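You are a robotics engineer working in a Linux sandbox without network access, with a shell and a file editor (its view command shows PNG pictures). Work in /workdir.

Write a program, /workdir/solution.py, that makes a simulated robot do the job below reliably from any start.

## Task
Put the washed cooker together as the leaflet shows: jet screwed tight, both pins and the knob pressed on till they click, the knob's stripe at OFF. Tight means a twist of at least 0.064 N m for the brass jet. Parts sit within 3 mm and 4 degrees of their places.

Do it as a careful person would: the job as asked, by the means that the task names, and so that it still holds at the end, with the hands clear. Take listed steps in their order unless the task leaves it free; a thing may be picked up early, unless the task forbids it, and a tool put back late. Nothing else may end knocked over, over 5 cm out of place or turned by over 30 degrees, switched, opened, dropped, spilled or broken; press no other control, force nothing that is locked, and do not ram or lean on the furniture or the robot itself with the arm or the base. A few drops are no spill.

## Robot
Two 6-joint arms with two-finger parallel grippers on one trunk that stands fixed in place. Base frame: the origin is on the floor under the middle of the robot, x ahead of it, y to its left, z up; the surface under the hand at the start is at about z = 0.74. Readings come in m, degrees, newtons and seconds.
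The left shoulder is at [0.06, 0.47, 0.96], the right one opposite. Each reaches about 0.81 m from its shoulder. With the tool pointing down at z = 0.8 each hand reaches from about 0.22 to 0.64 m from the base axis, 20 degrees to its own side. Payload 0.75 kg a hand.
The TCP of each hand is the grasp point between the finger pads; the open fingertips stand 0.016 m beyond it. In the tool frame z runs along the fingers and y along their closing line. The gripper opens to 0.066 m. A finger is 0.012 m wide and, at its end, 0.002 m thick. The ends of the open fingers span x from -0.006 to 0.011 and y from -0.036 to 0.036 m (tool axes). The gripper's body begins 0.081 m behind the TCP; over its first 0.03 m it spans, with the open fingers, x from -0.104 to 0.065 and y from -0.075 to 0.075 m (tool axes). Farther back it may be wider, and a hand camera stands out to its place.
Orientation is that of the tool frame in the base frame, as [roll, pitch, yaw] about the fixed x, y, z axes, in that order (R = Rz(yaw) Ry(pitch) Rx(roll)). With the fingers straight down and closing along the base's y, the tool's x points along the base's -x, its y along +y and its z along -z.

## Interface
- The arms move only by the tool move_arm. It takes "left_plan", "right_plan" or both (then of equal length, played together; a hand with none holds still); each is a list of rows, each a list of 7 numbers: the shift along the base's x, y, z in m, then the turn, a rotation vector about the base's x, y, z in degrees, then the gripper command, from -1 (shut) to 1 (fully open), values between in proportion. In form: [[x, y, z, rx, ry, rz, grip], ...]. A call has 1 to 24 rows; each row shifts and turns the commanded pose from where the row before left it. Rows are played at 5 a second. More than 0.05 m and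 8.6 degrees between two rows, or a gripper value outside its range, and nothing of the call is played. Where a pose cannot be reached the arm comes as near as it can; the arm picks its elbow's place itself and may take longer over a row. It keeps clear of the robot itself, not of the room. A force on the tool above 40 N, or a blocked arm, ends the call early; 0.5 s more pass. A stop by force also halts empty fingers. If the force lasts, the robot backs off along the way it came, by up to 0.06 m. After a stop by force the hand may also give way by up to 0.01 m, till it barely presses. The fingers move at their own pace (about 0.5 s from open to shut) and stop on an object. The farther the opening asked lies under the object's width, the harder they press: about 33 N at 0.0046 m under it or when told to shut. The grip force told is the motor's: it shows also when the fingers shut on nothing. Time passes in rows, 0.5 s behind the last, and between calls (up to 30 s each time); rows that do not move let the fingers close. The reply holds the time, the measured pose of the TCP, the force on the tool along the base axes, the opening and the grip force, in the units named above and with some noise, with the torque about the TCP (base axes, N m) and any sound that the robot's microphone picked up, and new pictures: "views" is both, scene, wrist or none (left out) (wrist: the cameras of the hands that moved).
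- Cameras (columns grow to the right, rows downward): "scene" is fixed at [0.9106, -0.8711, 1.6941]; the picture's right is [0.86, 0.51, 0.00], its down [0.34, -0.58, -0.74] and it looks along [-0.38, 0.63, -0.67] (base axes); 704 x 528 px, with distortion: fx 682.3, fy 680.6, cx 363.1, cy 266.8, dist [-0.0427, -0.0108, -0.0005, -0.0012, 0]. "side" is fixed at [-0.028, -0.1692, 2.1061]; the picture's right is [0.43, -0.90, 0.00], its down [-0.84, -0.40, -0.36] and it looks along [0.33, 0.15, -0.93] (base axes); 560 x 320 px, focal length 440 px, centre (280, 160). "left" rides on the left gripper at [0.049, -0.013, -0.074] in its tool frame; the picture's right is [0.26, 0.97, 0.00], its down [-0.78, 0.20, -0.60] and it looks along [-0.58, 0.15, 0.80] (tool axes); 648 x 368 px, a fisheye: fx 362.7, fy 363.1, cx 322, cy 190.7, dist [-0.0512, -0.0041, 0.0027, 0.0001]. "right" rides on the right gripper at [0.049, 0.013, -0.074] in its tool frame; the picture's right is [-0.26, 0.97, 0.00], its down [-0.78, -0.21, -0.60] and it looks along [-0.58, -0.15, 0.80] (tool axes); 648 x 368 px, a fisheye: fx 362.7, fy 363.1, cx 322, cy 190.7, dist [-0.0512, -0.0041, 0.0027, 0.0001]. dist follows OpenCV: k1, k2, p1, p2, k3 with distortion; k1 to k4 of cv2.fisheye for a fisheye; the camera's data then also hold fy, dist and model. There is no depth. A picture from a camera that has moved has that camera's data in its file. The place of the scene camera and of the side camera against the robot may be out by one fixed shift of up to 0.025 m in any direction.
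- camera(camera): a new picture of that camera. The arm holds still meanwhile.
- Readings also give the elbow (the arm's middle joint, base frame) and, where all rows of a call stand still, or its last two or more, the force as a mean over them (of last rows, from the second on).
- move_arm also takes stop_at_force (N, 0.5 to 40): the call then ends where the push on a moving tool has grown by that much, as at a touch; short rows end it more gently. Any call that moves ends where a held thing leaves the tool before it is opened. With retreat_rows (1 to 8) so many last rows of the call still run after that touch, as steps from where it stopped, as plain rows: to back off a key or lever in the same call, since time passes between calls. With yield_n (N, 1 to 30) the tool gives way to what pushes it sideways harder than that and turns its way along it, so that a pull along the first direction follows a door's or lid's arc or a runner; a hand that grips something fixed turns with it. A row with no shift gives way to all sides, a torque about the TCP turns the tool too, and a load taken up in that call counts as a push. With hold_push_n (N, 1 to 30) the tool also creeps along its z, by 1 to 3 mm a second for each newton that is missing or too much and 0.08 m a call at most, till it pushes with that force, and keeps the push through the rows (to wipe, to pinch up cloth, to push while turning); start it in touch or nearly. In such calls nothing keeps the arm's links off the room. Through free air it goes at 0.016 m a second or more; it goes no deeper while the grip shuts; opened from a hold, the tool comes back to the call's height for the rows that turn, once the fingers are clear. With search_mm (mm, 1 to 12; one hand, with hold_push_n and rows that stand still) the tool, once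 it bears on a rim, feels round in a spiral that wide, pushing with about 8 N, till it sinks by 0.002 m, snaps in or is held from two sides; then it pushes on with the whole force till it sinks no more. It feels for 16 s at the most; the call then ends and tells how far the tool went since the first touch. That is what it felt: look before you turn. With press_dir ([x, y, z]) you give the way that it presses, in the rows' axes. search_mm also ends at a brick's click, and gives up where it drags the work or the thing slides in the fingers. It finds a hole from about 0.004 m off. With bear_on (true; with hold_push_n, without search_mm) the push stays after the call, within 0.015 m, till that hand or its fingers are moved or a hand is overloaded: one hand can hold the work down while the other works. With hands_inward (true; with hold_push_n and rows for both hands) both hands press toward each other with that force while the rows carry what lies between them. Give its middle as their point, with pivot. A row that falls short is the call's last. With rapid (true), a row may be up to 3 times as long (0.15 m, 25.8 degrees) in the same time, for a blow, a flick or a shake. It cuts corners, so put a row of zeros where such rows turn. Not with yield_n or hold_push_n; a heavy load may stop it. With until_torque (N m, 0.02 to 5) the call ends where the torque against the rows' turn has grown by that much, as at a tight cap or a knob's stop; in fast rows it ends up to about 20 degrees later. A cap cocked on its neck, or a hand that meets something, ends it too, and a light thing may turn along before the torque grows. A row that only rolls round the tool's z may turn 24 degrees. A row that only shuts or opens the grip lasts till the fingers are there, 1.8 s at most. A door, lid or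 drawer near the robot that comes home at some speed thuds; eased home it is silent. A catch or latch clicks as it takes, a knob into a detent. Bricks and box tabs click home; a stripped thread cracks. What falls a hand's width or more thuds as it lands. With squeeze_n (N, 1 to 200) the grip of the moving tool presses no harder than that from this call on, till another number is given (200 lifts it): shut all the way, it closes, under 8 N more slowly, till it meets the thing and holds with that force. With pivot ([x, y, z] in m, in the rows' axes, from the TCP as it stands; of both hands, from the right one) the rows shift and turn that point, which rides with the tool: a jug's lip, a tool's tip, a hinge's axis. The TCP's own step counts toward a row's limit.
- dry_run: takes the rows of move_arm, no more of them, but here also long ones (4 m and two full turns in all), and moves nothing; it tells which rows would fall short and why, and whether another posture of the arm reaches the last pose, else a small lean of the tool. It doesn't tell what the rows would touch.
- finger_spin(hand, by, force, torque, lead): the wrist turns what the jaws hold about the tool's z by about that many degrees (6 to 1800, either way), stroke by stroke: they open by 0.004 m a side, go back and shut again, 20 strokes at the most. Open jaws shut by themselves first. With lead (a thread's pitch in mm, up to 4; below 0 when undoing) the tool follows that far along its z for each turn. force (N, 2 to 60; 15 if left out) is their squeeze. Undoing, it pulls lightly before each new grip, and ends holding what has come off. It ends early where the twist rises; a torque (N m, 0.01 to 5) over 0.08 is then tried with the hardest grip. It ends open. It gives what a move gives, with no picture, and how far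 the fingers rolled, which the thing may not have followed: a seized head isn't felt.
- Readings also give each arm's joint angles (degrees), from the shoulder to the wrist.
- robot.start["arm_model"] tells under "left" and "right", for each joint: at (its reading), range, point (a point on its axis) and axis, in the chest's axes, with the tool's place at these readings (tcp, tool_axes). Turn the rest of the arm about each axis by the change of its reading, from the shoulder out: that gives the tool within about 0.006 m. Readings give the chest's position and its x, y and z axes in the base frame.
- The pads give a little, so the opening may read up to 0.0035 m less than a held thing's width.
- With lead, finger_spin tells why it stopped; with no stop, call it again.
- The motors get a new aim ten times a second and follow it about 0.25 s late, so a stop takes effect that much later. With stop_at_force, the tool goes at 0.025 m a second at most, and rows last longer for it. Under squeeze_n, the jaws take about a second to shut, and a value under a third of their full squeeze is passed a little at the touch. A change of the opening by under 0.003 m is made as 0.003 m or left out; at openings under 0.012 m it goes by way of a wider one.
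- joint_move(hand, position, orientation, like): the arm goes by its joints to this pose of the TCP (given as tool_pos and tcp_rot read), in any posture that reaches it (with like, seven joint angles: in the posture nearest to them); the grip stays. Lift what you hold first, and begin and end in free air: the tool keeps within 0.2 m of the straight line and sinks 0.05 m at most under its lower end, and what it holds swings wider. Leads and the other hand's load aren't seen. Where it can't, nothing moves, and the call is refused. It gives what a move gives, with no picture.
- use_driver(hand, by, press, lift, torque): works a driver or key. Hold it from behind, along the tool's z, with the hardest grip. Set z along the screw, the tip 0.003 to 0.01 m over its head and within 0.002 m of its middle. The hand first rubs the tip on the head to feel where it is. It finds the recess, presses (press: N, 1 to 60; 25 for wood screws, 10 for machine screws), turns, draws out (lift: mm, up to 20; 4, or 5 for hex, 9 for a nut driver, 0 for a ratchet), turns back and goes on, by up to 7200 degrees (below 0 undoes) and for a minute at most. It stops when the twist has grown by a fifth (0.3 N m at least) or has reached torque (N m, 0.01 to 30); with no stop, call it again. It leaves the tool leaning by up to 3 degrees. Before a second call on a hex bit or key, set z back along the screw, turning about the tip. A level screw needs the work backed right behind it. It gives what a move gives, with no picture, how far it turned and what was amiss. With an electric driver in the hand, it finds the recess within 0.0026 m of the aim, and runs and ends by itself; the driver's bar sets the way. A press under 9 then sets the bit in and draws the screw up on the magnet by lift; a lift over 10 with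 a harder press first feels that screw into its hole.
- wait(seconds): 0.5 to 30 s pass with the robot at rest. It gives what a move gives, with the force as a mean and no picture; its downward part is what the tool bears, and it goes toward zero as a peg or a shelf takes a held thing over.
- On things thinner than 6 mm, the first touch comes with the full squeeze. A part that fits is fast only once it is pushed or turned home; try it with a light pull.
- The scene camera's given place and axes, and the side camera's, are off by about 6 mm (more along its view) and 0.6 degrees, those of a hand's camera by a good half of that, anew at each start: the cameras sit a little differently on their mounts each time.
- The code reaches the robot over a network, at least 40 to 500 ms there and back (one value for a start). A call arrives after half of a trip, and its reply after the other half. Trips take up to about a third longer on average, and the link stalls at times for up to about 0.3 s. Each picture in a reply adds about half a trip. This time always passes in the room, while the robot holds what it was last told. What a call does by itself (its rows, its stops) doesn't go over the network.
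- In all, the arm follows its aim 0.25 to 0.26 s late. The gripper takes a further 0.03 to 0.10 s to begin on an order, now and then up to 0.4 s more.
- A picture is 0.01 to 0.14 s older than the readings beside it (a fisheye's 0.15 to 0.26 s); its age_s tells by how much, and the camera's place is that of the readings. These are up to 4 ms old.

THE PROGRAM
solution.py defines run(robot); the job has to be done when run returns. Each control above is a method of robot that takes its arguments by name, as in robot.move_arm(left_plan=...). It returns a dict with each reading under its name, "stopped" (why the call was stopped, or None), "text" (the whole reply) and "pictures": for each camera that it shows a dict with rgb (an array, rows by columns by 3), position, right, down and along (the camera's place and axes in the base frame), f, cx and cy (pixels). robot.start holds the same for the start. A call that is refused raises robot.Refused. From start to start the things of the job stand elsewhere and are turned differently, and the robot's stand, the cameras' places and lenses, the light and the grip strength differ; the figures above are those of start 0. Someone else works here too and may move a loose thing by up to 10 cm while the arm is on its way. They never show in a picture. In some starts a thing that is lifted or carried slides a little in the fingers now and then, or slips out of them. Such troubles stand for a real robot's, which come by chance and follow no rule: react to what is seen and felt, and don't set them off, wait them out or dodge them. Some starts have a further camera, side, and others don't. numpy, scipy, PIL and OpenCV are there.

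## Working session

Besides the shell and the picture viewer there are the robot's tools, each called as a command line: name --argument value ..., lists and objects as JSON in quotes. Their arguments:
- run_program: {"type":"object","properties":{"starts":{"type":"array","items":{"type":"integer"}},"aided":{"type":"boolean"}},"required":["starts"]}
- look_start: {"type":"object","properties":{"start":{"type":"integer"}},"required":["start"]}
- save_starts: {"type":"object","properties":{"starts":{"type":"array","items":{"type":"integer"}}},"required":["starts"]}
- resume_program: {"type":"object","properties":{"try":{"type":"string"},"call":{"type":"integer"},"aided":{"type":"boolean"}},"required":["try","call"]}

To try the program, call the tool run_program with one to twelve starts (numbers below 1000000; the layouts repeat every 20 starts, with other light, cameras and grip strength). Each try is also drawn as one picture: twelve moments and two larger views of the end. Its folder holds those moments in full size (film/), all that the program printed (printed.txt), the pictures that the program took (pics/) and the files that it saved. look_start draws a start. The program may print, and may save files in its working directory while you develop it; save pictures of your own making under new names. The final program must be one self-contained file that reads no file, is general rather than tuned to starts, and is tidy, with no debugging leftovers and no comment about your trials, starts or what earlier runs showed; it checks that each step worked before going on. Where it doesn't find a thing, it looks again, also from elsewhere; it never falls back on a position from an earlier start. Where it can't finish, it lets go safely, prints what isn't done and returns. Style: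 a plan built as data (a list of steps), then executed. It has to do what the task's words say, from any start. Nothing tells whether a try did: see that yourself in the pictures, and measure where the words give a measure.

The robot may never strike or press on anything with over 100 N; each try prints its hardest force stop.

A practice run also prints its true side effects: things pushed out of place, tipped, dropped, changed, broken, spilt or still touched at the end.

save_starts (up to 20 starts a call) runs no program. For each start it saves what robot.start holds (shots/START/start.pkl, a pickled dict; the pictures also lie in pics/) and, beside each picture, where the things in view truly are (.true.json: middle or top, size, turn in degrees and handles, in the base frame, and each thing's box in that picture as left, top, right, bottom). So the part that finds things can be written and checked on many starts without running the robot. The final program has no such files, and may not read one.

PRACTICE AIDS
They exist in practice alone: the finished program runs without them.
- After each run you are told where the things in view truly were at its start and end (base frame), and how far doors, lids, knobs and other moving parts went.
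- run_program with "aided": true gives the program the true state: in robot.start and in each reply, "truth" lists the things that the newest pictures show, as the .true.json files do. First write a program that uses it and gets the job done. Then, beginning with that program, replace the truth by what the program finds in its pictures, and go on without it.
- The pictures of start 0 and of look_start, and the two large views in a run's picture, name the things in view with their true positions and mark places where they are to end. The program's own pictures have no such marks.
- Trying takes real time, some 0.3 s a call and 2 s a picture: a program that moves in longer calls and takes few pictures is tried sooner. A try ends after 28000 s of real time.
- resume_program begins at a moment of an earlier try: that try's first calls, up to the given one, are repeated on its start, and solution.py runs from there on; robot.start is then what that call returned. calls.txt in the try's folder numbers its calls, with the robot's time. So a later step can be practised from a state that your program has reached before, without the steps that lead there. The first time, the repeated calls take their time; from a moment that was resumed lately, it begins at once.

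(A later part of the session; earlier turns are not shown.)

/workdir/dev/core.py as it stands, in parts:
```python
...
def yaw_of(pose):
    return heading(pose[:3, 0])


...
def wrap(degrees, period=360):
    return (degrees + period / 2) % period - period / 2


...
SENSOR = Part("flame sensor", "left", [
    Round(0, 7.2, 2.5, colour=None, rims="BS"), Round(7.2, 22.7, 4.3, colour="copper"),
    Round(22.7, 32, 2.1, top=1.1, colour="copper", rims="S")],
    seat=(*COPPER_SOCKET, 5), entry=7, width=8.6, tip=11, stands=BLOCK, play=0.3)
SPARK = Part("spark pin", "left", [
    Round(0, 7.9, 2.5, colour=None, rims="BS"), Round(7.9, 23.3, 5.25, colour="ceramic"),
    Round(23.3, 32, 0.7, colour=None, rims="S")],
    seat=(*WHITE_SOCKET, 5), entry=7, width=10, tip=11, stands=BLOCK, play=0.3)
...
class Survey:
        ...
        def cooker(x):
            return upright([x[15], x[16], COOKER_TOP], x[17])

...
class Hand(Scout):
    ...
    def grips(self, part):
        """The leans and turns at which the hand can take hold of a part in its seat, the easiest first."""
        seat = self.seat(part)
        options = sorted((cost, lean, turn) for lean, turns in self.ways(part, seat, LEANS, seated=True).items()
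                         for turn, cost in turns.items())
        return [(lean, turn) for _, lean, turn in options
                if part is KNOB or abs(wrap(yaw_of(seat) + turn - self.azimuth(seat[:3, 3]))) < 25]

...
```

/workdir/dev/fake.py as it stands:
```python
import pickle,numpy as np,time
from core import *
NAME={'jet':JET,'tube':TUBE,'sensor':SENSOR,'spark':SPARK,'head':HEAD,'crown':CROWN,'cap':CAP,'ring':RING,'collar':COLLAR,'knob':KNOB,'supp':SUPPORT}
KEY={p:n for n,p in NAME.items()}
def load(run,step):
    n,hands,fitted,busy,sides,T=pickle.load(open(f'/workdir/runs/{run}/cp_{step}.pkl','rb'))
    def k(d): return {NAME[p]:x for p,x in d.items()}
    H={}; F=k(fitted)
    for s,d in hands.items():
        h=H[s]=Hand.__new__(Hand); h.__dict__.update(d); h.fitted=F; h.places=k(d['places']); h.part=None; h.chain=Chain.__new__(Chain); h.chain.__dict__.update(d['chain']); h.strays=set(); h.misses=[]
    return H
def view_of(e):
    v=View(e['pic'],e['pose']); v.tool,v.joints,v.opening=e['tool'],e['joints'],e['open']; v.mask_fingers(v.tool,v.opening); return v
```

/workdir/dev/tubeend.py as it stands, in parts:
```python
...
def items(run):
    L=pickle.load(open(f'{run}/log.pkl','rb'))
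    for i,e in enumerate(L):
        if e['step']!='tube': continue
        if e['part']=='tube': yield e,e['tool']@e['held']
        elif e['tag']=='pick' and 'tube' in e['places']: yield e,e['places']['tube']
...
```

View /workdir/tmp/a.png

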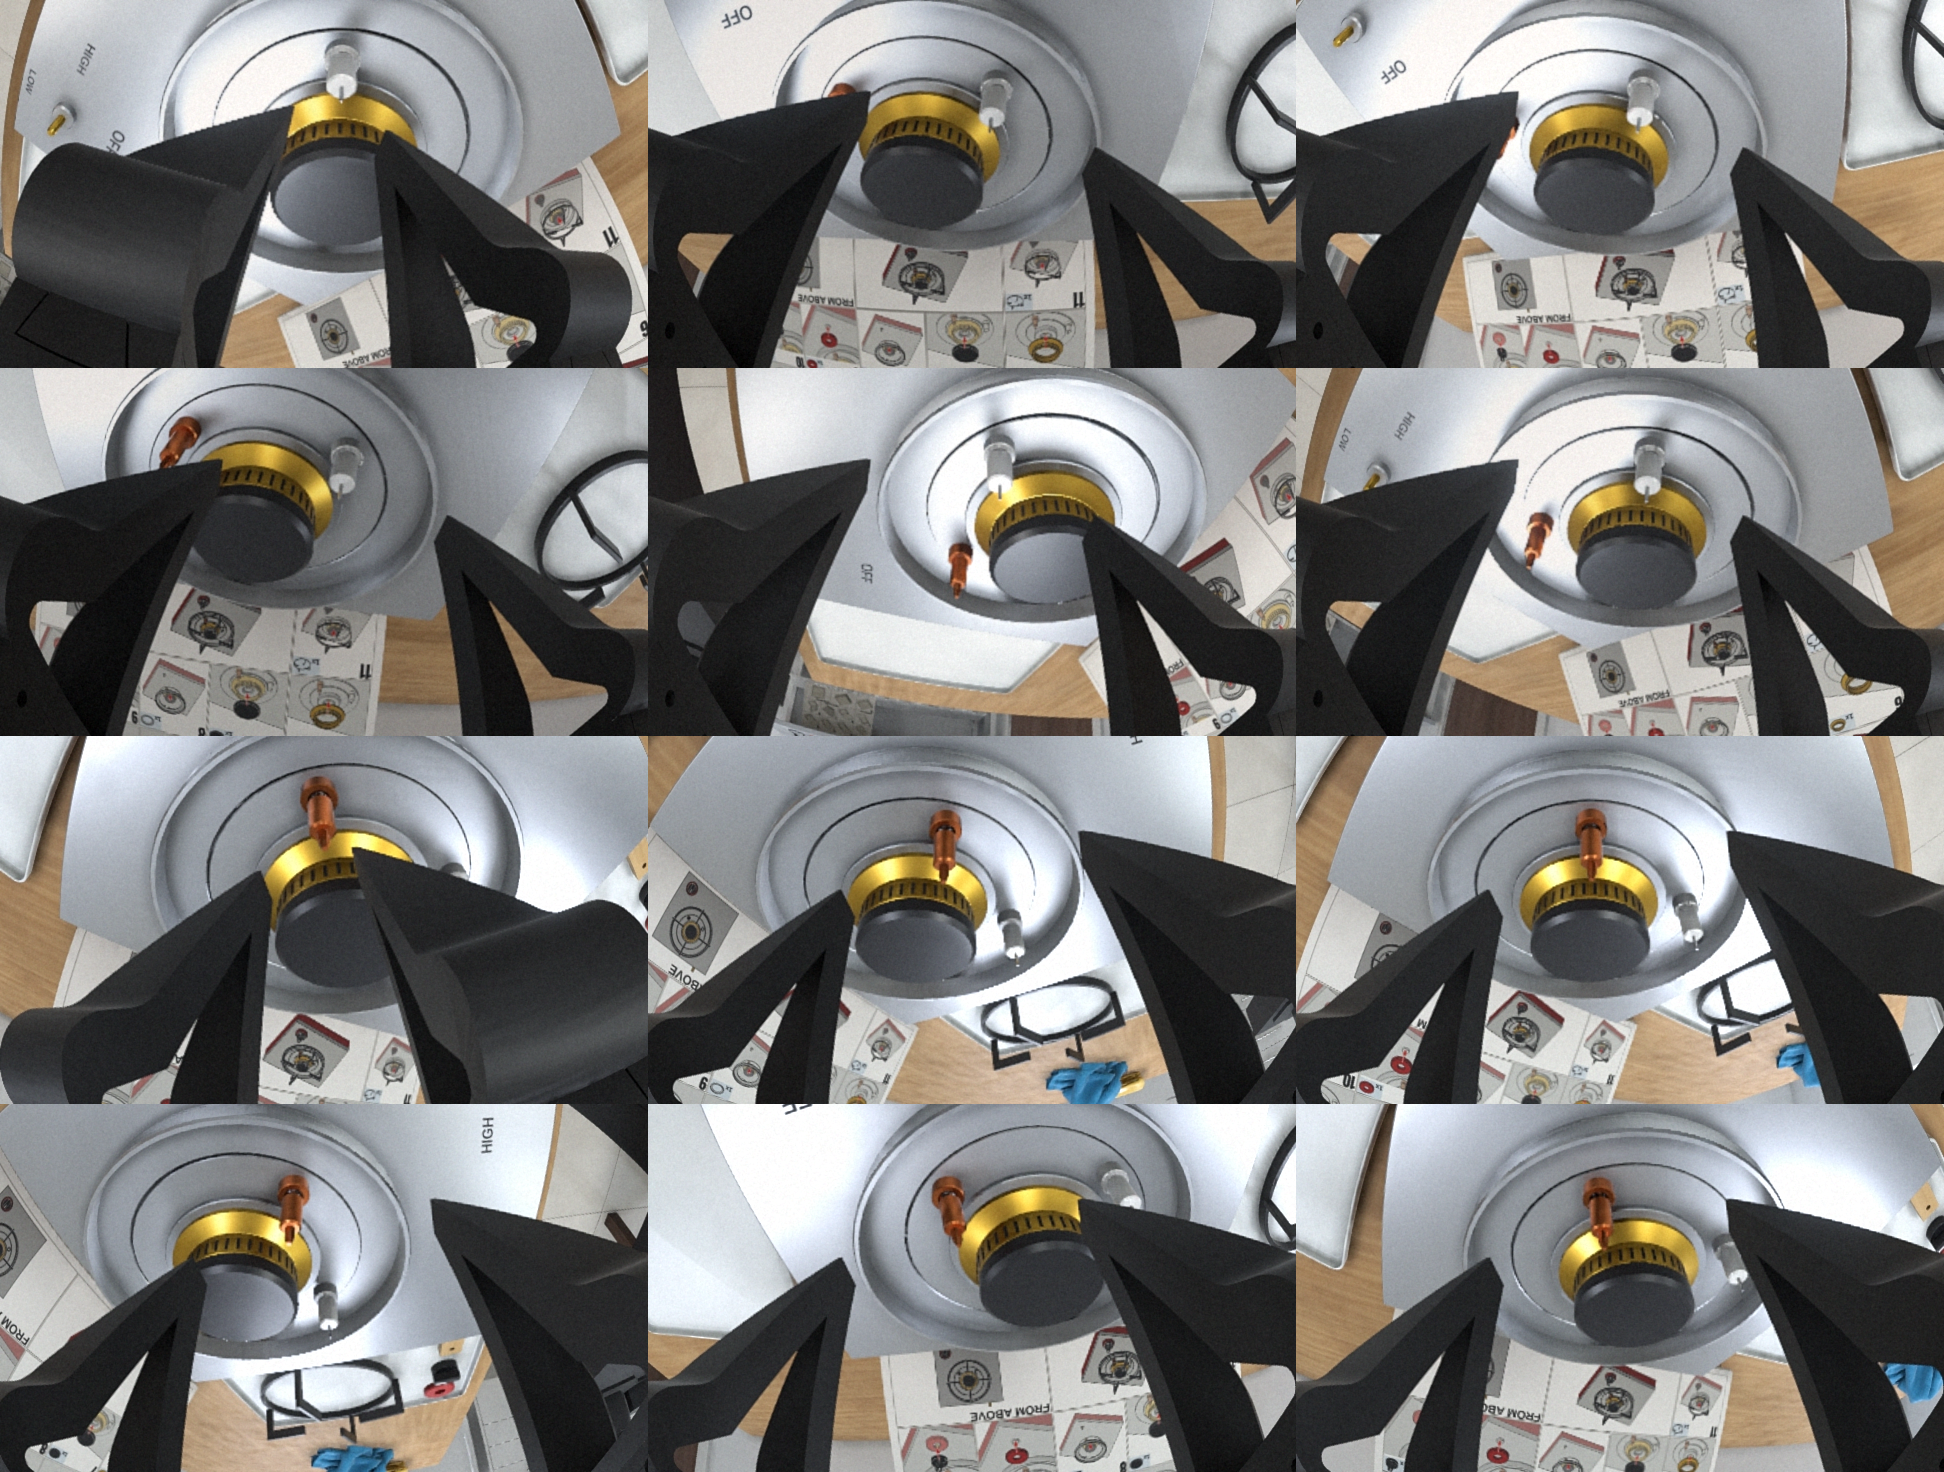

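```bash
cd /workdir/dev; cat ../src/*.py > core.py; python3 - <<'EOF'
from fake import *
import glob
for d in sorted(glob.glob('/workdir/runs/045*')):
    r=d.split('/')[-1]
    H=load(r,'sensorR'); o=r+' '+str(np.round(H['left'].cooker[:2,3],3))
    for p in (SENSOR,SPARK):
        for s,h in H.items():
            g=h.grips(p)
            o+=f" | {KEY[p]} {s} {len(g)}"+(f" {g[0][0]} {wrap(g[0][1]+yaw_of(h.cooker)):.0f}" if g else '')
    print(o)
EOF
grep -h -A6 "STEP s.*R" /workdir/runs/045*/log.txt | grep inspect | cut -c1-150 | head -60
```

```text
045_start137 [ 0.499 -0.023] | sensor right 52 0 41 | sensor left 0 | spark right 5 24 29 | spark left 41 9 -44
045_start60 [0.509 0.016] | sensor right 37 18 46 | sensor left 12 18 -41 | spark right 0 | spark left 47 3 -41
045_start64 [0.498 0.025] | sensor right 58 12 50 | sensor left 3 15 -34 | spark right 0 | spark left 74 0 -46
045_start65 [ 0.537 -0.019] | sensor right 43 9 48 | sensor left 0 | spark right 5 24 24 | spark left 37 15 -48
045_start66 [ 0.499 -0.004] | sensor right 50 3 49 | sensor left 0 | spark right 0 | spark left 49 6 -46
045_start67 [ 0.457 -0.019] | sensor right 48 0 46 | sensor left 2 18 -39 | spark right 0 | spark left 69 3 -51
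045_start68 [ 0.485 -0.023] | sensor right 49 0 43 | sensor left 0 | spark right 0 | spark left 44 9 -52
045_start69 [ 0.443 -0.039] | sensor right 49 0 45 | sensor left 1 21 -39 | spark right 0 | spark left 50 3 -51
045_start70 [0.433 0.034] | sensor right 52 0 50 | sensor left 4 12 -34 | spark right 0 | spark left 46 0 -46
045_start73 [ 0.521 -0.061] | sensor right 49 0 37 | sensor left 0 | spark right 5 24 25 | spark left 32 21 -47
045_start78 [0.479 0.052] | sensor right 7 27 63 | sensor left 19 21 -45 | spark right 57 12 51 | spark left 0
045_start92 [0.479 0.061] | sensor right 37 18 50 | sensor left 14 12 -37 | spark right 0 | spark left 47 0 -49
[722]   inspect [-0.  -0.2  0.2] [-1.3  0.8  0. ] 114/0.69 cooker 457/0.64 530/0. | T-seat [0.7 0.7 0.5] yaw 139 Ttilt 2
[731]   inspect [-0.2  0.2 -0.2] [-1.   0.3 -0. ] 125/0.70 cooker 466/0.61 359/0. | T-seat [-0.2 -0.   0.5] yaw -173 Ttilt 1
[923]   inspect [-0.1 -0.4  0.4] [0.1 0.2 0. ] 118/0.75 cooker 680/0.63 713/0. | T-seat [ 0.7 -0.3  0.5] yaw 139 Ttilt 2
[936]   inspect [-0.   0.1 -0.2] [ 1.4 -2.8 -0. ] 108/0.65 cooker 799/0.62 766/0. | T-seat [-0.2 -0.   0.5] yaw -173 Ttilt 1
[738]   inspect [0.1 0.4 0.1] [ 1.2 -1.8 -0. ] 120/0.73 cooker 458/0.65 527/0. | T-seat [ 0.2  0.3 -0.5] yaw -171 Ttilt 1
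[751]   inspect [ 0.1 -0.1 -0.3] [-2.  -0.4  0. ] 139/0.76 cooker 590/0.71 450/0. | T-seat [0.3 0.4 0.5] yaw -158 Ttilt 1
[989]   inspect [-0.3 -0.   0.1] [-1.4  0.6  0. ] 94/0.61 cooker 637/0.58 642/0. | T-seat [ 0.2  0.3 -0.5] yaw -171 Ttilt 1
[1002]   inspect [-0.2  0.4 -0.6] [-1.5  2.5  0. ] 116/0.65 cooker 630/0.53 596/0. | T-seat [0.3 0.4 0.5] yaw -158 Ttilt 0
[649]   inspect [-0.1 -0.2  0.2] [-0.6  1.6  0. ] 113/0.70 cooker 488/0.68 573/0. | T-seat [ 0.   0.4 -0.5] yaw 144 Ttilt 1
[662]   inspect [ 0.3 -0.3  0.1] [-0.7  0.7 -0. ] 123/0.68 cooker 508/0.66 437/0. | T-seat [0.6 0.4 0.5] yaw 177 Ttilt 1
[853]   inspect [ 0.1 -0.1  0.3] [1. 1. 0.] 126/0.75 cooker 659/0.66 728/0. | T-seat [ 0.   0.4 -0.5] yaw 144 Ttilt 1
[866]   inspect [ 0.1 -0.3  0.1] [ 1.  -0.6 -0. ] 106/0.64 cooker 680/0.59 690/0. | T-seat [0.6 0.4 0.5] yaw 177 Ttilt 1
[626]   inspect [-0.2 -0.2  0.4] [ 0. -0.  0.] 126/0.73 cooker 453/0.62 491/0. | T-seat [ 1.3 -0.   0.5] yaw 124 Ttilt 1
[635]   inspect [ 0.1 -0.   0.6] [-2.2 -0.1  0. ] 138/0.71 cooker 491/0.62 371/0. | T-seat [1.3 0.  1.5] yaw 177 Ttilt 1
[833]   inspect [ 0.4 -0.6  0. ] [ 2.4  0.2 -0. ] 117/0.74 cooker 643/0.59 651/0. | T-seat [ 1.3 -0.   0.5] yaw 124 Ttilt 0
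[846]   inspect [-0.8 -0.6  0.4] [ 1.8 -2.1  0. ] 116/0.66 cooker 596/0.52 566/0. | T-seat [1.3 0.  1.5] yaw 177 Ttilt 1
[647]   inspect [-0.1 -0.   0. ] [ 0.2  0.7 -0. ] 126/0.77 cooker 449/0.64 535/0. | T-seat [ 0.7  0.2 -0.5] yaw 147 Ttilt 0
[660]   inspect [ 0.4 -0.2  0.1] [-1.1 -0.  -0. ] 137/0.76 cooker 517/0.66 418/0. | T-seat [-0.1  0.2  0.5] yaw -179 Ttilt 1
[844]   inspect [0.3 0.1 0. ] [ 0.7  1.6 -0. ] 122/0.75 cooker 664/0.63 672/0. | T-seat [ 0.7  0.2 -0.5] yaw 147 Ttilt 0
[857]   inspect [-0.3 -0.2  0.3] [ 0.1 -0.5 -0. ] 131/0.76 cooker 727/0.64 705/0. | T-seat [-0.1  0.2  0.5] yaw -179 Ttilt 1
[638]   inspect [-0.1 -0.1  0. ] [0.3 1.  0. ] 116/0.71 cooker 481/0.67 533/0. | T-seat [ 1.3 -0.6  0.5] yaw -149 Ttilt 1
[651]   inspect [0.2 0.  0.2] [-0.3  0.7 -0. ] 133/0.75 cooker 539/0.66 470/0. | T-seat [ 0.4 -0.6  0.5] yaw 177 Ttilt 1
[833]   inspect [0.1 0.  0.1] [ 3.   0.8 -0. ] 107/0.68 cooker 676/0.64 745/0. | T-seat [ 1.3 -0.6  0.5] yaw -149 Ttilt 0
[846]   inspect [0.3 0.3 0.4] [ 2.6 -2.5  0. ] 111/0.63 cooker 679/0.60 637/0. | T-seat [ 0.4 -0.6  0.5] yaw 177 Ttilt 1
[855]   inspect [-0.  -0.4 -0. ] [ 0.9 -0.6 -0. ] 130/0.74 cooker 719/0.60 738/0. | T-seat [ 0.4 -0.6  0.5] yaw 177 Ttilt 1
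[645]   inspect [-0.5  0.2  0.2] [-2.3 -0.2  0. ] 98/0.59 cooker 403/0.60 485/0. | T-seat [-0.1 -1.   0.5] yaw -149 Ttilt 1
[658]   inspect [-0.1  0.1 -0.5] [-1.6 -0.5  0. ] 124/0.69 cooker 507/0.62 414/0. | T-seat [ 0.7 -0.7  0.5] yaw 177 Ttilt 1
[841]   inspect [ 0.3 -0.3  0.2] [-1.7  2.6 -0. ] 104/0.67 cooker 608/0.58 656/0. | T-seat [-0.1 -1.   0.5] yaw -149 Ttilt 1
[854]   inspect [ 0.  -0.  -0.3] [-2.3  0.3  0. ] 94/0.52 cooker 623/0.54 561/0. | T-seat [ 0.7 -0.7  0.5] yaw 177 Ttilt 1
[636]   inspect [0.3 0.1 0.6] [-0.6  1.6  0. ] 110/0.66 cooker 442/0.62 493/0. | T-seat [-0.4  0.5  0.5] yaw -140 Ttilt 1
[649]   inspect [ 0.9  0.4 -0.5] [-0.8  3.6  0. ] 129/0.73 cooker 461/0.60 412/0. | T-seat [-0.   0.6  0.5] yaw -180 Ttilt 2
[658]   inspect [ 0.6  0.3 -0.3] [-1.6  3.9 -0. ] 125/0.70 cooker 476/0.63 492/0. | T-seat [-0.   0.6  0.5] yaw -180 Ttilt 2
[872]   inspect [ 0.7 -0.6  0.6] [-1.   1.5  0. ] 113/0.70 cooker 677/0.62 749/0. | T-seat [-0.4  0.5  0.5] yaw -140 Ttilt 1
[885]   inspect [0.2 0.4 0.3] [1.4 0.3 0. ] 104/0.64 cooker 751/0.66 713/0. | T-seat [ 0.  -0.4  0.5] yaw 179 Ttilt 1
[613]   inspect [-0.1  0.   0.2] [-0.5  1.4 -0. ] 122/0.76 cooker 459/0.62 535/0. | T-seat [ 0.   0.4 -0.5] yaw 168 Ttilt 1
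[626]   inspect [0.3 0.1 0.3] [-0.5 -0.1 -0. ] 143/0.78 cooker 526/0.68 473/0. | T-seat [0.6 0.4 0.5] yaw -180 Ttilt 1
[776]   inspect [ 0.  -0.8  0.3] [-1.2  1.4 -0. ] 118/0.76 cooker 707/0.65 786/0. | T-seat [ 0.   0.4 -0.5] yaw 168 Ttilt 1
[789]   inspect [-0.   0.2  0.1] [1.2 0.2 0. ] 123/0.74 cooker 801/0.67 773/0. | T-seat [0.6 0.4 0.5] yaw -180 Ttilt 0
[639]   inspect [-0.2  0.1  0.7] [ 0.5 -0.   0. ] 121/0.74 cooker 432/0.64 553/0. | T-seat [0.3 0.  0.5] yaw 134 Ttilt 1
[648]   inspect [ 0.2  0.2 -0.2] [-1.4 -1.8  0. ] 139/0.76 cooker 471/0.64 308/0. | T-seat [0.3 0.  0.5] yaw -158 Ttilt 1
[841]   inspect [0.3 0.1 0.5] [1.4 1.8 0. ] 111/0.68 cooker 657/0.62 694/0. | T-seat [0.3 0.  0.5] yaw 134 Ttilt 1
[854]   inspect [-0.1 -0.3  0.1] [-0.8 -2.3 -0. ] 102/0.61 cooker 754/0.63 714/0. | T-seat [0.3 0.  0.5] yaw -158 Ttilt 1
[595]   inspect [ 0.  -0.1  0.7] [-0.9  0.5 -0. ] 134/0.76 cooker 263/0.61 423/0. | T-seat [0.2 0.3 0.5] yaw 33 Ttilt 0
[604]   inspect [ 0.5  0.3 -0.1] [-1.2 -0.6 -0. ] 140/0.77 cooker 528/0.68 489/0. | T-seat [0.3 0.4 0.5] yaw 89 Ttilt 0
[833]   inspect [-0.  -0.3  0.2] [ 1.4 -0.7 -0. ] 115/0.78 cooker 819/0.64 710/0. | T-seat [0.2 0.3 0.5] yaw 33 Ttilt 0
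[846]   inspect [ 0.  -0.6  0.1] [ 0.  -0.8  0. ] 129/0.75 cooker 685/0.62 803/0. | T-seat [0.3 0.4 0.5] yaw 89 Ttilt 0
[707]   inspect [-0.5 -0.5  0.2] [ 0.5 -2.1  0. ] 108/0.65 cooker 420/0.60 510/0. | T-seat [-0.3  0.2  1.5] yaw 151 Ttilt 0
[720]   inspect [-0.5 -0.1  0.1] [ 2.  -0.7 -0. ] 103/0.58 cooker 499/0.62 398/0. | T-seat [0.9 0.2 0.5] yaw 167 Ttilt 1
[875]   inspect [ 0.2 -0.5  0.5] [ 1.3 -0.2 -0. ] 110/0.70 cooker 674/0.61 671/0. | T-seat [-0.3  0.2  1.5] yaw 151 Ttilt 0
[888]   inspect [ 0.1 -0.5  0.2] [0.2 1.3 0. ] 128/0.74 cooker 669/0.59 659/0. | T-seat [0.9 0.2 0.5] yaw 167 Ttilt 1
```

run_program --starts '[202,205,209]' --aided true

```text
start 202: the program ran to its end; ended at 1455 s after 849 calls; force stops 0; side effects: none; picture: runs/047_start202/film.png
truly, at the start (base frame, m): spare cooker body middle [0.41, -0.058, 0.785], turned -90.0 degrees; mixing tube middle [0.52, -0.479, 0.761], turned -89.0 degrees; burner head middle [0.299, -0.293, 0.755], turned -89.0 degrees; brass burner crown middle [0.301, -0.395, 0.754], turned -89.0 degrees; burner cap middle [0.355, -0.479, 0.751], turned -89.0 degrees; drip ring middle [0.47, -0.34, 0.753], turned -89.0 degrees; spare pan support middle [0.446, 0.259, 0.774], turned 165.0 degrees; knob collar middle [0.283, 0.327, 0.748], turned -89.0 degrees; brass jet middle [0.44, -0.48, 0.754], turned 91.0 degrees; spare cooker knob middle [0.284, 0.253, 0.756], turned -89.0 degrees; spark pin middle [0.285, 0.144, 0.765], turned 91.0 degrees; flame sensor middle [0.285, 0.184, 0.765], turned 91.0 degrees; pin block middle [0.285, 0.164, 0.75], turned -89.0 degrees; pan support tray middle [0.402, 0.24, 0.747], turned -89.0 degrees; burner tray middle [0.408, -0.378, 0.747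], turned -89.0 degrees; cooker leaflet middle [0.704, -0.139, 0.873], turned -85.0 degrees
truly, at the end (base frame, m): spare cooker body middle [0.411, -0.058, 0.785], turned -90.0 degrees; mixing tube middle [0.436, -0.058, 0.809], turned -41.0 degrees; burner head middle [0.436, -0.059, 0.818], turned -77.0 degrees; brass burner crown middle [0.436, -0.059, 0.828], turned -65.0 degrees; burner cap middle [0.436, -0.058, 0.84], turned 20.0 degrees; drip ring middle [0.437, -0.058, 0.819], turned -88.0 degrees; spare pan support middle [0.446, 0.259, 0.774], turned 165.0 degrees; knob collar middle [0.283, 0.327, 0.748], turned -89.0 degrees; spare cooker knob middle [0.284, 0.253, 0.756], turned -89.0 degrees; spark pin middle [0.4, -0.022, 0.831], turned 97.0 degrees; flame sensor middle [0.399, -0.095, 0.83], turned 42.0 degrees; burner tray middle [0.408, -0.378, 0.747], turned -89.0 degrees; pan support tray middle [0.402, 0.24, 0.747], turned -89.0 degrees; pin block middle [0.286, 0.165, 0.75], turned -88.0 degrees; blue t-shirt middle [0.463, 0.7, 0.772], its own corners (two of the hem, then the upper outer ends) [[0.384, 0.695, 0.741], [0.456, 0.704, 0.741], [0.512, 0.601, 0.741], [0.408, 0.776, 0.741]], the middle of its top edge [0.547, 0.677, 0.745], 20% lying open
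spark pin: the spark pin sits askew
spark pin: the spark pin sits askew
spark pin: the spark pin sits askew
spark pin: the spark pin sits askew
spark pin: the spark pin sits askew
spark pin: the spark pin sits askew
Not done: spark pin (straighten).

start 205: the program ran to its end; ended at 1780 s after 932 calls; force stops 0; side effects: none; picture: runs/047_start205/film.png
truly, at the start (base frame, m): spare cooker body middle [0.51, -0.02, 0.785], turned -90.0 degrees; mixing tube middle [0.752, -0.431, 0.757], turned 168.0 degrees; burner head middle [0.422, -0.223, 0.755], turned -102.0 degrees; brass burner crown middle [0.401, -0.323, 0.754], turned -102.0 degrees; burner cap middle [0.435, -0.417, 0.751], turned -102.0 degrees; drip ring middle [0.578, -0.308, 0.753], turned -102.0 degrees; spare pan support middle [0.546, 0.314, 0.774], turned 102.0 degrees; knob collar middle [0.384, 0.38, 0.748], turned -90.0 degrees; brass jet middle [0.518, -0.437, 0.754], turned 78.0 degrees; spare cooker knob middle [0.383, 0.306, 0.756], turned -90.0 degrees; spark pin middle [0.383, 0.197, 0.765], turned 90.0 degrees; flame sensor middle [0.383, 0.237, 0.765], turned 90.0 degrees; pin block middle [0.383, 0.217, 0.75], turned -90.0 degrees; pan support tray middle [0.501, 0.291, 0.747], turned -90.0 degrees; burner tray middle [0.51, -0.33, 0.747], turned -102.0 degrees
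truly, at the end (base frame, m): spare cooker body middle [0.511, -0.02, 0.785], turned -90.0 degrees; mixing tube middle [0.536, -0.02, 0.809], turned -144.0 degrees; burner head middle [0.535, -0.02, 0.818], turned -124.0 degrees; brass burner crown middle [0.536, -0.02, 0.828], turned -31.0 degrees; burner cap middle [0.537, -0.02, 0.84], turned -103.0 degrees; drip ring middle [0.536, -0.02, 0.819], turned -15.0 degrees; spare pan support middle [0.546, 0.314, 0.774], turned 102.0 degrees; knob collar middle [0.384, 0.38, 0.748], turned -90.0 degrees; brass jet middle [0.536, -0.02, 0.81], turned 77.0 degrees; spare cooker knob middle [0.383, 0.306, 0.756], turned -90.0 degrees; spark pin middle [0.499, 0.017, 0.831], turned 80.0 degrees; flame sensor middle [0.499, -0.056, 0.831], turned 60.0 degrees; pin block middle [0.381, 0.217, 0.75], turned -91.0 degrees; burner tray middle [0.51, -0.33, 0.747], turned -102.0 degrees; pan support tray middle [0.501, 0.291, 0.747], turned -90.0 degrees
flame sensor: the flame sensor sits askew
flame sensor: the flame sensor sits askew
flame sensor: the flame sensor sits askew
flame sensor: the flame sensor sits askew
flame sensor: the flame sensor sits askew
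The cooker is put together.

start 209: the program ran to its end; ended at 1078 s after 619 calls; force stops 0; side effects: none; picture: runs/047_start209/film.png
truly, at the start (base frame, m): spare cooker body middle [0.431, -0.029, 0.785], turned -92.0 degrees; mixing tube middle [0.487, -0.427, 0.761], turned 0.0 degrees; burner head middle [0.302, -0.244, 0.755], turned -90.0 degrees; brass burner crown middle [0.302, -0.346, 0.754], turned -90.0 degrees; burner cap middle [0.355, -0.431, 0.751], turned -90.0 degrees; drip ring middle [0.472, -0.294, 0.753], turned -90.0 degrees; spare pan support middle [0.467, 0.283, 0.774], turned -88.0 degrees; knob collar middle [0.292, 0.364, 0.748], turned -88.0 degrees; brass jet middle [0.44, -0.433, 0.754], turned 90.0 degrees; spare cooker knob middle [0.295, 0.29, 0.756], turned -88.0 degrees; spark pin middle [0.3, 0.181, 0.765], turned 92.0 degrees; flame sensor middle [0.298, 0.221, 0.765], turned 92.0 degrees; pin block middle [0.299, 0.201, 0.75], turned -88.0 degrees; burner tray middle [0.41, -0.33, 0.747], turned -90.0 degrees; pan support tray middle [0.413, 0.281, 0.747], turned -88.0 degrees; cooker leaflet middle [0.718, -0.05, 0.873], turned -92.0 degrees
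truly, at the end (base frame, m): spare cooker body middle [0.43, -0.029, 0.785], turned -92.0 degrees; mixing tube middle [0.456, -0.03, 0.809], turned 47.0 degrees; burner head middle [0.455, -0.03, 0.818], turned -93.0 degrees; brass burner crown middle [0.455, -0.03, 0.828], turned -19.0 degrees; burner cap middle [0.455, -0.029, 0.84], turned 17.0 degrees; drip ring middle [0.454, -0.03, 0.819], turned -83.0 degrees; spare pan support middle [0.467, 0.283, 0.774], turned -88.0 degrees; knob collar middle [0.292, 0.364, 0.748], turned -88.0 degrees; spare cooker knob middle [0.295, 0.29, 0.756], turned -88.0 degrees; spark pin middle [0.42, 0.009, 0.831], turned 87.0 degrees; flame sensor middle [0.417, -0.065, 0.831], turned 128.0 degrees; burner tray middle [0.41, -0.33, 0.747], turned -90.0 degrees; pan support tray middle [0.413, 0.281, 0.747], turned -88.0 degrees; pin block middle [0.297, 0.202, 0.75], turned -88.0 degrees; blue t-shirt middle [0.463, 0.749, 0.772], its own corners (two of the hem, then the upper outer ends) [[0.384, 0.745, 0.741], [0.456, 0.753, 0.741], [0.512, 0.651, 0.741], [0.408, 0.826, 0.741]], the middle of its top edge [0.547, 0.727, 0.745], 20% lying open
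The cooker is put together.
```

```bash
cd /workdir; for r in 202 205; do echo == $r; awk '/STEP sensorS/{p=1} p' runs/047_start$r/log.txt | grep -v "settle\|see_cooker\|examine\|held\|leg\|found" | cut -c1-190; done
```

```text
== 202
[360] STEP sensorS 538s
[364]   find_cooker right [ 0.6 -0.2  0.   0.   0.  -0.3]
[375]   sink [-0.2 -0.  -0.9  0.3 -0.6  0.5] F [0.3, 0.7, 1.7] 265/0.75
[381]   left T-seat [ 0.3  0.  -0.5] yaw 132 Ttilt 0 -> T-seat [ 0.3  0.  -0.5] yaw 132 Ttilt 0
[390]   inspect [-0.2 -0.   0.2] [-0.4  1.  -0. ] 127/0.78 cooker 348/0.72 377/0. | T-seat [ 0.3  0.  -0.5] yaw 132 Ttilt 0
[390] STEP sparkS 569s
[401]   sink [ 0.3  0.   0.6  0.5 -0.3 -0. ] F [0.9, 0.7, 2.6] 349/0.67
[407]   left T-seat [1.3 0.  0.5] yaw -176 Ttilt 1 -> T-seat [1.3 0.  0.5] yaw -176 Ttilt 1
[416]   inspect [0.1 0.4 0.5] [-0.1  1.1  0. ] 121/0.67 cooker 367/0.74 299/0. | T-seat [1.3 0.  0.5] yaw -176 Ttilt 1
[416] STEP head 593s
[419]   pick lean 0 skew 0 azimuth 36 radial 37 facing 48 radial 48
[428]   sink [ 0.1  0.4 -0.3  0.3 -0.2  0.4] F [-0.4, 0.7, 3.1] 200/0.63 425/0.68
[451]   sink [ 0.6  0.2  1.3  0.4 -0.2  0.3] F [-0.4, 0.5, 3.7] T-seat [1.3 0.  0.1] yaw 13 Ttilt 1
[451]   before let go [ 0.4 -0.3  1.2] push 0.0
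[454]   left T-seat [1.3 0.  0.1] yaw 13 Ttilt 1 -> T-seat [1.3 0.  0.1] yaw 13 Ttilt 0
[460]   inspect [ 0.6  0.  -0.2] [ 0.1 -0.1  0. ] 383/0.68 cooker 268/0.72 204/0. | T-seat [1.3 0.  0.1] yaw 13 Ttilt 0
[460] STEP crown 649s
[464]   pick lean 0 skew 0 azimuth 24 radial 17 facing 48 radial 48
[473]   sink [ 0.2  0.5 -0.1  0.4 -0.3 -0. ] F [-4.0, 0.1, 2.5] 233/0.82 481/0.82
[492]   sink [-0.1 -0.1  0.2  0.4 -0.3  0.2] F [1.7, 2.7, 6.0] T-seat [0.3 0.  0.2] yaw 25 Ttilt 0
[492]   before let go [-0.3  0.   0.2] push 0.0
[495]   left T-seat [0.3 0.  0.2] yaw 25 Ttilt 0 -> T-seat [0.3 0.  0.2] yaw 25 Ttilt 0
[501]   inspect [ 0.3 -0.  -0.3] [-0.2  0.1  0. ] 435/0.84 cooker 348/0.66 338/0. | T-seat [0.3 0.  0.2] yaw 25 Ttilt 0
[501] STEP cap 697s
[505]   pick lean 0 skew 0 azimuth -60 radial -2 facing 48 radial 48
[514]   sink [-0.6 -0.2 -0.1  0.1 -0.2 -0.3] F [0.8, -0.3, 2.4] 127/0.75 248/0.73
[532]   sink [ 0.2  0.7  1.5  0.4 -0.3  0.2] F [5.3, 4.8, 8.2] T-seat [0.3 0.  0.5] yaw 110 Ttilt 1
[532]   before let go [0.4 0.3 1.4] push 0.0
[535]   left T-seat [0.3 0.  0.5] yaw 110 Ttilt 1 -> T-seat [0.3 0.  0.5] yaw 110 Ttilt 0
[541]   inspect [-0.1 -0.3  0.8] [-0.7  0.4 -0. ] 235/0.71 cooker 219/0.62 250/0. | T-seat [0.3 0.  0.5] yaw 110 Ttilt 0
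[541] STEP ring 754s
[544]   pick lean 0 skew 0 azimuth 48 radial 17 facing 48 radial 48
[554]   sink [-1.1 -0.1  1.3  0.2 -0.2  0.1] F [-4.8, -2.8, 6.8] 72/0.62 213/0.62
[577]   sink [ 0.3  0.4  1.1  0.5 -0.2  0.1] F [0.0, 0.4, 4.0] T-seat [1.3 1.  0.5] yaw 3 Ttilt 0
[577]   before let go [0.3 0.1 0.9] push 0.0
[580]   left T-seat [1.3 1.  0.5] yaw 3 Ttilt 0 -> T-seat [1.3 0.  0.5] yaw 2 Ttilt 0
[586]   inspect [1.2 1.2 0.3] [-1.1  0.2  0. ] 267/0.60 cooker 450/0.69 494/0. | T-seat [1.3 0.  0.5] yaw 2 Ttilt 0
[586] STEP sensorR 819s
[595]   inspect [-0.  -0.4 -0. ] [-1.   0.2 -0. ] 119/0.73 cooker 410/0.61 493/0. | T-seat [ 0.3  0.  -0.5] yaw 132 Ttilt 0
[595] STEP sparkR 830s
[599]   find_cooker left [ 0.5 -1.1  0.   0.   0.   0.1]
[608]   inspect [-0.3  0.8  0.6] [7.2 8.3 0. ] 150/0.82 cooker 499/0.65 411/0. | T-seat [ 2.3 -2.  -0.5] yaw -177 Ttilt 11
[617]   inspect [-0.2  0.9  0.5] [7.  8.7 0. ] 152/0.82 cooker 495/0.63 503/0. | T-seat [ 2.3 -2.  -0.5] yaw -177 Ttilt 11
[627]   sink [-0.2 -0.6  1.4 -0.2 -0.2 -0.5] F [-0.2, -1.2, 3.5] 344/0.59
[633]   left T-seat [ 1.3 -2.   0.5] yaw -175 Ttilt 9 -> T-seat [ 1.3 -2.   0.5] yaw -175 Ttilt 9
[642]   inspect [-0.2  0.6  0.5] [ 7.5  3.6 -0. ] 149/0.81 cooker 503/0.65 398/0. | T-seat [ 1.3 -2.   0.5] yaw -175 Ttilt 9
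[651]   inspect [0.1 0.7 0.3] [ 7.6  3.7 -0. ] 140/0.77 cooker 483/0.62 514/0. | T-seat [ 1.3 -2.   0.5] yaw -175 Ttilt 9
[651]   RECOVER  the spark pin sits askew 
[654]   again sparkR 1
[665]   sink [ 0.2  0.4 -0.  -0.  -0.2  0.2] F [0.9, -0.5, 1.9] 345/0.59
[671]   left T-seat [ 1.3 -2.  -0.5] yaw -176 Ttilt 9 -> T-seat [ 1.3 -2.  -0.5] yaw -175 Ttilt 9
[680]   inspect [-0.2  0.7  0.6] [6.9 4.8 0. ] 150/0.81 cooker 502/0.65 416/0. | T-seat [ 1.3 -2.  -0.5] yaw -175 Ttilt 9
[689]   inspect [-0.1  1.   0.4] [8. 5. 0.] 146/0.80 cooker 481/0.61 511/0. | T-seat [ 1.3 -2.  -0.5] yaw -175 Ttilt 9
[689]   RECOVER  the spark pin sits askew 
[692]   again sparkR 2
[703]   sink [-1.   0.6  0.4  0.   0.1 -0.1] F [-8.5, 10.8, 0.9] 352/0.59
[709]   left T-seat [ 1.3 -2.   0.5] yaw -175 Ttilt 8 -> T-seat [ 1.3 -2.   0.5] yaw -175 Ttilt 8
[718]   inspect [0.  0.6 0.4] [6.8 3.4 0. ] 147/0.81 cooker 504/0.66 408/0. | T-seat [ 1.3 -2.   0.5] yaw -175 Ttilt 8
[727]   inspect [0.  0.9 0.4] [7.4 3.5 0. ] 140/0.78 cooker 481/0.62 512/0. | T-seat [ 1.3 -2.   0.5] yaw -175 Ttilt 8
[727]   RECOVER  the spark pin sits askew 
[730]   again sparkR 3
[741]   sink [-0.4  0.3 -0.6 -0.3 -0.4 -0. ] F [1.6, -1.2, 2.1] 344/0.59
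[747]   left T-seat [ 1.3 -1.   0.5] yaw -175 Ttilt 8 -> T-seat [ 1.3 -1.   0.5] yaw -175 Ttilt 8
[756]   inspect [0.  0.8 0.5] [6.5 3.9 0. ] 152/0.83 cooker 507/0.66 416/0. | T-seat [ 1.3 -1.   0.5] yaw -175 Ttilt 8
[765]   inspect [-0.2  1.   0.3] [ 7.1  5.  -0. ] 149/0.82 cooker 489/0.62 514/0. | T-seat [ 1.3 -1.   0.5] yaw -175 Ttilt 8
[765]   RECOVER  the spark pin sits askew 
[768]   again sparkR 4
[778]   sink [ 0.5 -0.6  0.3 -0.2 -0.4  0.4] F [1.1, -1.2, 3.1] 348/0.60
[784]   left T-seat [ 1.3 -1.   0.5] yaw -174 Ttilt 8 -> T-seat [ 1.3 -1.   0.5] yaw -174 Ttilt 8
[793]   inspect [0.1 0.7 0.7] [6.  3.8 0. ] 152/0.84 cooker 513/0.67 421/0. | T-seat [ 1.3 -1.   0.5] yaw -174 Ttilt 8
[802]   inspect [-0.3  0.8  0.4] [6.3 5.2 0. ] 144/0.79 cooker 492/0.63 528/0. | T-seat [ 1.3 -1.   0.5] yaw -174 Ttilt 8
[802]   RECOVER  the spark pin sits askew 
[805]   again sparkR 5
[820]   sink [ 0.5 -0.5  1.4  0.1 -0.1 -0.1] F [0.5, 2.0, 1.0] 350/0.61
[826]   left T-seat [ 1.3 -1.   0.5] yaw -173 Ttilt 7 -> T-seat [ 1.3 -1.   0.5] yaw -173 Ttilt 7
[835]   inspect [-0.4  0.9  0.4] [5.6 4.5 0. ] 144/0.79 cooker 508/0.66 402/0. | T-seat [ 1.3 -1.   0.5] yaw -173 Ttilt 7
[844]   inspect [-0.1  0.7  0.2] [ 5.2  4.5 -0. ] 144/0.79 cooker 486/0.62 522/0. | T-seat [ 1.3 -1.   0.5] yaw -173 Ttilt 7
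[844]   RECOVER  the spark pin sits askew 
[849] END 1142s
== 205
[423] STEP sensorS 685s
[427]   find_cooker right [ 0.4 -0.5  0.   0.   0.  -0.3]
[440]   sink [ 1.1  0.5  0.2  0.2 -0.1 -0.3] F [1.6, 1.5, 2.7] 296/0.67
[446]   left T-seat [ 0.3 -0.   0.5] yaw 147 Ttilt 1 -> T-seat [ 0.3 -0.   0.5] yaw 147 Ttilt 1
[455]   inspect [-0.1  0.   0.5] [-0.9  0.9  0. ] 129/0.75 cooker 331/0.67 358/0. | T-seat [ 0.3 -0.   0.5] yaw 147 Ttilt 1
[455] STEP sparkS 719s
[471]   sink [ 1.7  0.5  2.9  0.  -0.1  0.1] F [-9.1, -11.1, 0.0] 337/0.66
[477]   left T-seat [0.3 0.  0.5] yaw 170 Ttilt 1 -> T-seat [0.3 0.  0.5] yaw 170 Ttilt 1
[486]   inspect [0.1 0.3 0.4] [1.6 0.2 0. ] 120/0.65 cooker 356/0.71 328/0. | T-seat [0.3 0.  0.5] yaw 170 Ttilt 1
[486] STEP head 752s
[489]   pick lean 24 skew 0 azimuth 72 radial 33 facing 48 radial 43
[498]   sink [ 2.6  0.7  1.1  0.  -0.7 -0. ] F [-0.7, 0.2, 2.3] 219/0.71 453/0.72
[525]   sink [ 0.  -0.6  0.8 -0.1  0.2  0.3] F [-9.7, -9.3, 3.0] T-seat [0.3 0.  0.1] yaw -35 Ttilt 0
[525]   before let go [-0.9 -0.4  0.8] push 0.0
[528]   left T-seat [0.3 0.  0.1] yaw -35 Ttilt 0 -> T-seat [0.3 0.  0.1] yaw -35 Ttilt 0
[534]   inspect [ 0.3  0.1 -0.2] [-0.1 -0.1  0. ] 377/0.67 cooker 290/0.68 251/0. | T-seat [0.3 0.  0.1] yaw -35 Ttilt 0
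[534] STEP crown 830s
[537]   pick lean 24 skew 0 azimuth -24 radial 22 facing 48 radial 43
[548]   sink [-0.2 -0.2 -0.   0.3 -0.   0.3] F [0.7, 0.6, 2.1] 215/0.83 490/0.85
[573]   sink [-0.5  0.   0.8 -0.3  0.4 -0.1] F [-10.6, -9.5, 3.0] T-seat [-0.7 -1.   0.2] yaw 59 Ttilt 1
[573]   before let go [-1.   0.4  0.8] push 0.0
[576]   left T-seat [-0.7 -1.   0.2] yaw 59 Ttilt 1 -> T-seat [-0.7 -1.   0.2] yaw 60 Ttilt 0
[582]   inspect [-0.8 -0.6 -0.3] [-0.2 -0.3 -0. ] 454/0.84 cooker 373/0.69 362/0. | T-seat [-0.7 -1.   0.2] yaw 60 Ttilt 0
[582] STEP cap 920s
[585]   pick lean 24 skew 0 azimuth 48 radial 7 facing 48 radial 43
[594]   sink [-1.1 -0.3 -0.3 -0.1  0.  -0.1] F [-4.4, 0.1, 3.4] 86/0.60 173/0.54
[615]   sink [ 0.8  0.4  0.1  0.6 -0.4  0. ] F [4.3, 4.3, 4.8] T-seat [-0.7  0.   0.5] yaw -13 Ttilt 0
[615]   before let go [ 0.7 -0.2  0.1] push 0.0
[618]   left T-seat [-0.7  0.   0.5] yaw -13 Ttilt 0 -> T-seat [1.3 0.  0.5] yaw -13 Ttilt 0
[624]   inspect [0.5 0.3 0.2] [-0.6  1.  -0. ] 239/0.77 cooker 307/0.75 290/0. | T-seat [1.3 0.  0.5] yaw -13 Ttilt 0
[624] STEP ring 1007s
[627]   pick lean 0 skew 0 azimuth 36 radial 17 facing -241 radial 43
[637]   sink [ 1.   0.5  0.9  0.3 -0.2  0. ] F [-1.2, -1.0, 3.0] 74/0.65 250/0.69
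[661]   sink [ 0.7  0.4  0.9 -0.2  0.1  0.1] F [-2.1, -1.4, 1.4] T-seat [0.3 0.  0.5] yaw 75 Ttilt 0
[661]   before let go [ 0.3 -0.   0.7] push 0.0
[664]   left T-seat [0.3 0.  0.5] yaw 75 Ttilt 0 -> T-seat [0.3 0.  0.5] yaw 75 Ttilt 0
[670]   inspect [0.2 0.3 0. ] [-0.8 -0.1 -0. ] 314/0.63 cooker 451/0.70 478/0. | T-seat [0.3 0.  0.5] yaw 75 Ttilt 0
[670] STEP sensorR 1080s
[679]   inspect [-0.5  0.1  0.2] [-2.4  4.9 -0. ] 122/0.73 cooker 409/0.59 532/0. | T-seat [ 1.3  1.  -0.5] yaw 146 Ttilt 7
[688]   inspect [-0.5  0.   0.1] [-3.   4.8  0. ] 123/0.75 cooker 532/0.64 430/0. | T-seat [ 1.3  1.  -0.5] yaw 146 Ttilt 7
[702]   sink [ 1.   0.5  0.5 -0.1  0.1 -0.2] F [5.9, 4.5, 0.2] 341/0.61
[708]   left T-seat [1.3 1.  0.5] yaw 148 Ttilt 6 -> T-seat [1.3 1.  0.5] yaw 148 Ttilt 6
[717]   inspect [-0.6 -0.2  0.2] [-4.6  3.6 -0. ] 127/0.73 cooker 420/0.61 532/0. | T-seat [1.3 1.  0.5] yaw 148 Ttilt 6
[726]   inspect [-0.7 -0.4  0.2] [-5.2  3.9  0. ] 117/0.70 cooker 534/0.64 434/0. | T-seat [1.3 1.  0.5] yaw 148 Ttilt 6
[726]   RECOVER  the flame sensor sits askew 
[729]   again sensorR 1
[742]   sink [-0.2 -0.5 -0.8  0.3 -0.2 -0. ] F [2.4, 1.0, 1.7] 330/0.61
[748]   left T-seat [1.3 1.  0.5] yaw 148 Ttilt 6 -> T-seat [1.3 1.  0.5] yaw 148 Ttilt 6
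[757]   inspect [-0.4 -0.2  0.3] [-4.   3.7  0. ] 121/0.73 cooker 407/0.60 523/0. | T-seat [1.3 1.  0.5] yaw 148 Ttilt 6
[766]   inspect [-0.4  0.1  0. ] [-3.7  3.2  0. ] 120/0.73 cooker 538/0.65 444/0. | T-seat [1.3 1.  0.5] yaw 148 Ttilt 6
[766]   RECOVER  the flame sensor sits askew 
[769]   again sensorR 2
[785]   sink [ 0.6  0.1 -0.5  0.  -0.1  0.3] F [2.1, 1.8, 2.9] 331/0.61
[791]   left T-seat [1.3 1.  0.5] yaw 149 Ttilt 6 -> T-seat [1.3 1.  0.5] yaw 149 Ttilt 6
[800]   inspect [-0.8  0.2  0.2] [-3.2  3.8 -0. ] 121/0.69 cooker 408/0.60 524/0. | T-seat [1.3 1.  0.5] yaw 149 Ttilt 6
[809]   inspect [-0.4  0.   0.2] [-4.1  3.1 -0. ] 116/0.69 cooker 545/0.66 437/0. | T-seat [1.3 1.  0.5] yaw 149 Ttilt 6
[809]   RECOVER  the flame sensor sits askew 
[812]   again sensorR 3
[828]   sink [ 0.   0.2  1.3  0.4 -0.1  0.3] F [0.9, 0.8, 2.6] 341/0.61
[834]   left T-seat [1.3 1.  0.5] yaw 149 Ttilt 6 -> T-seat [1.3 1.  0.5] yaw 149 Ttilt 5
[843]   inspect [-0.7 -0.1  0.3] [-3.5  3.7  0. ] 130/0.75 cooker 410/0.60 525/0. | T-seat [1.3 1.  0.5] yaw 149 Ttilt 5
[852]   inspect [-0.8 -0.5  0.1] [-4.2  4.2 -0. ] 119/0.72 cooker 522/0.63 433/0. | T-seat [1.3 1.  0.5] yaw 149 Ttilt 5
[852]   RECOVER  the flame sensor sits askew 
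[855]   again sensorR 4
[866]   sink [ 1.   0.9  0.8  0.2 -0.   0.3] F [0.5, 0.2, 2.2] 336/0.60
[872]   left T-seat [ 1.3  1.  -0.5] yaw 149 Ttilt 5 -> T-seat [ 1.3  1.  -0.5] yaw 149 Ttilt 6
[881]   inspect [-0.5  0.1  0. ] [-3.2  3.3  0. ] 120/0.69 cooker 406/0.60 525/0. | T-seat [ 1.3  1.  -0.5] yaw 149 Ttilt 6
[890]   inspect [-0.2 -0.4  0.1] [-4.3  2.7 -0. ] 123/0.74 cooker 540/0.65 442/0. | T-seat [ 1.3  1.  -0.5] yaw 149 Ttilt 6
[890]   RECOVER  the flame sensor sits askew 
[893]   again sensorR 5
[906]   sink [ 0.7 -0.   1.7  0.2 -0.3 -0.4] F [2.1, 0.4, 2.7] 314/0.58
[912]   left T-seat [ 0.3  1.  -0.5] yaw 150 Ttilt 4 -> T-seat [ 0.3  1.  -0.5] yaw 150 Ttilt 4
[921]   inspect [-0.7  0.1  0.3] [-1.9  2.   0. ] 128/0.75 cooker 416/0.61 529/0. | T-seat [ 0.3  1.  -0.5] yaw 150 Ttilt 4
[921] STEP sparkR 1410s
[930]   inspect [ 0.2  0.2 -0.1] [ 0.2 -0.1 -0. ] 136/0.75 cooker 481/0.63 347/0. | T-seat [0.3 0.  0.5] yaw 170 Ttilt 1
[932] END 1424s
```

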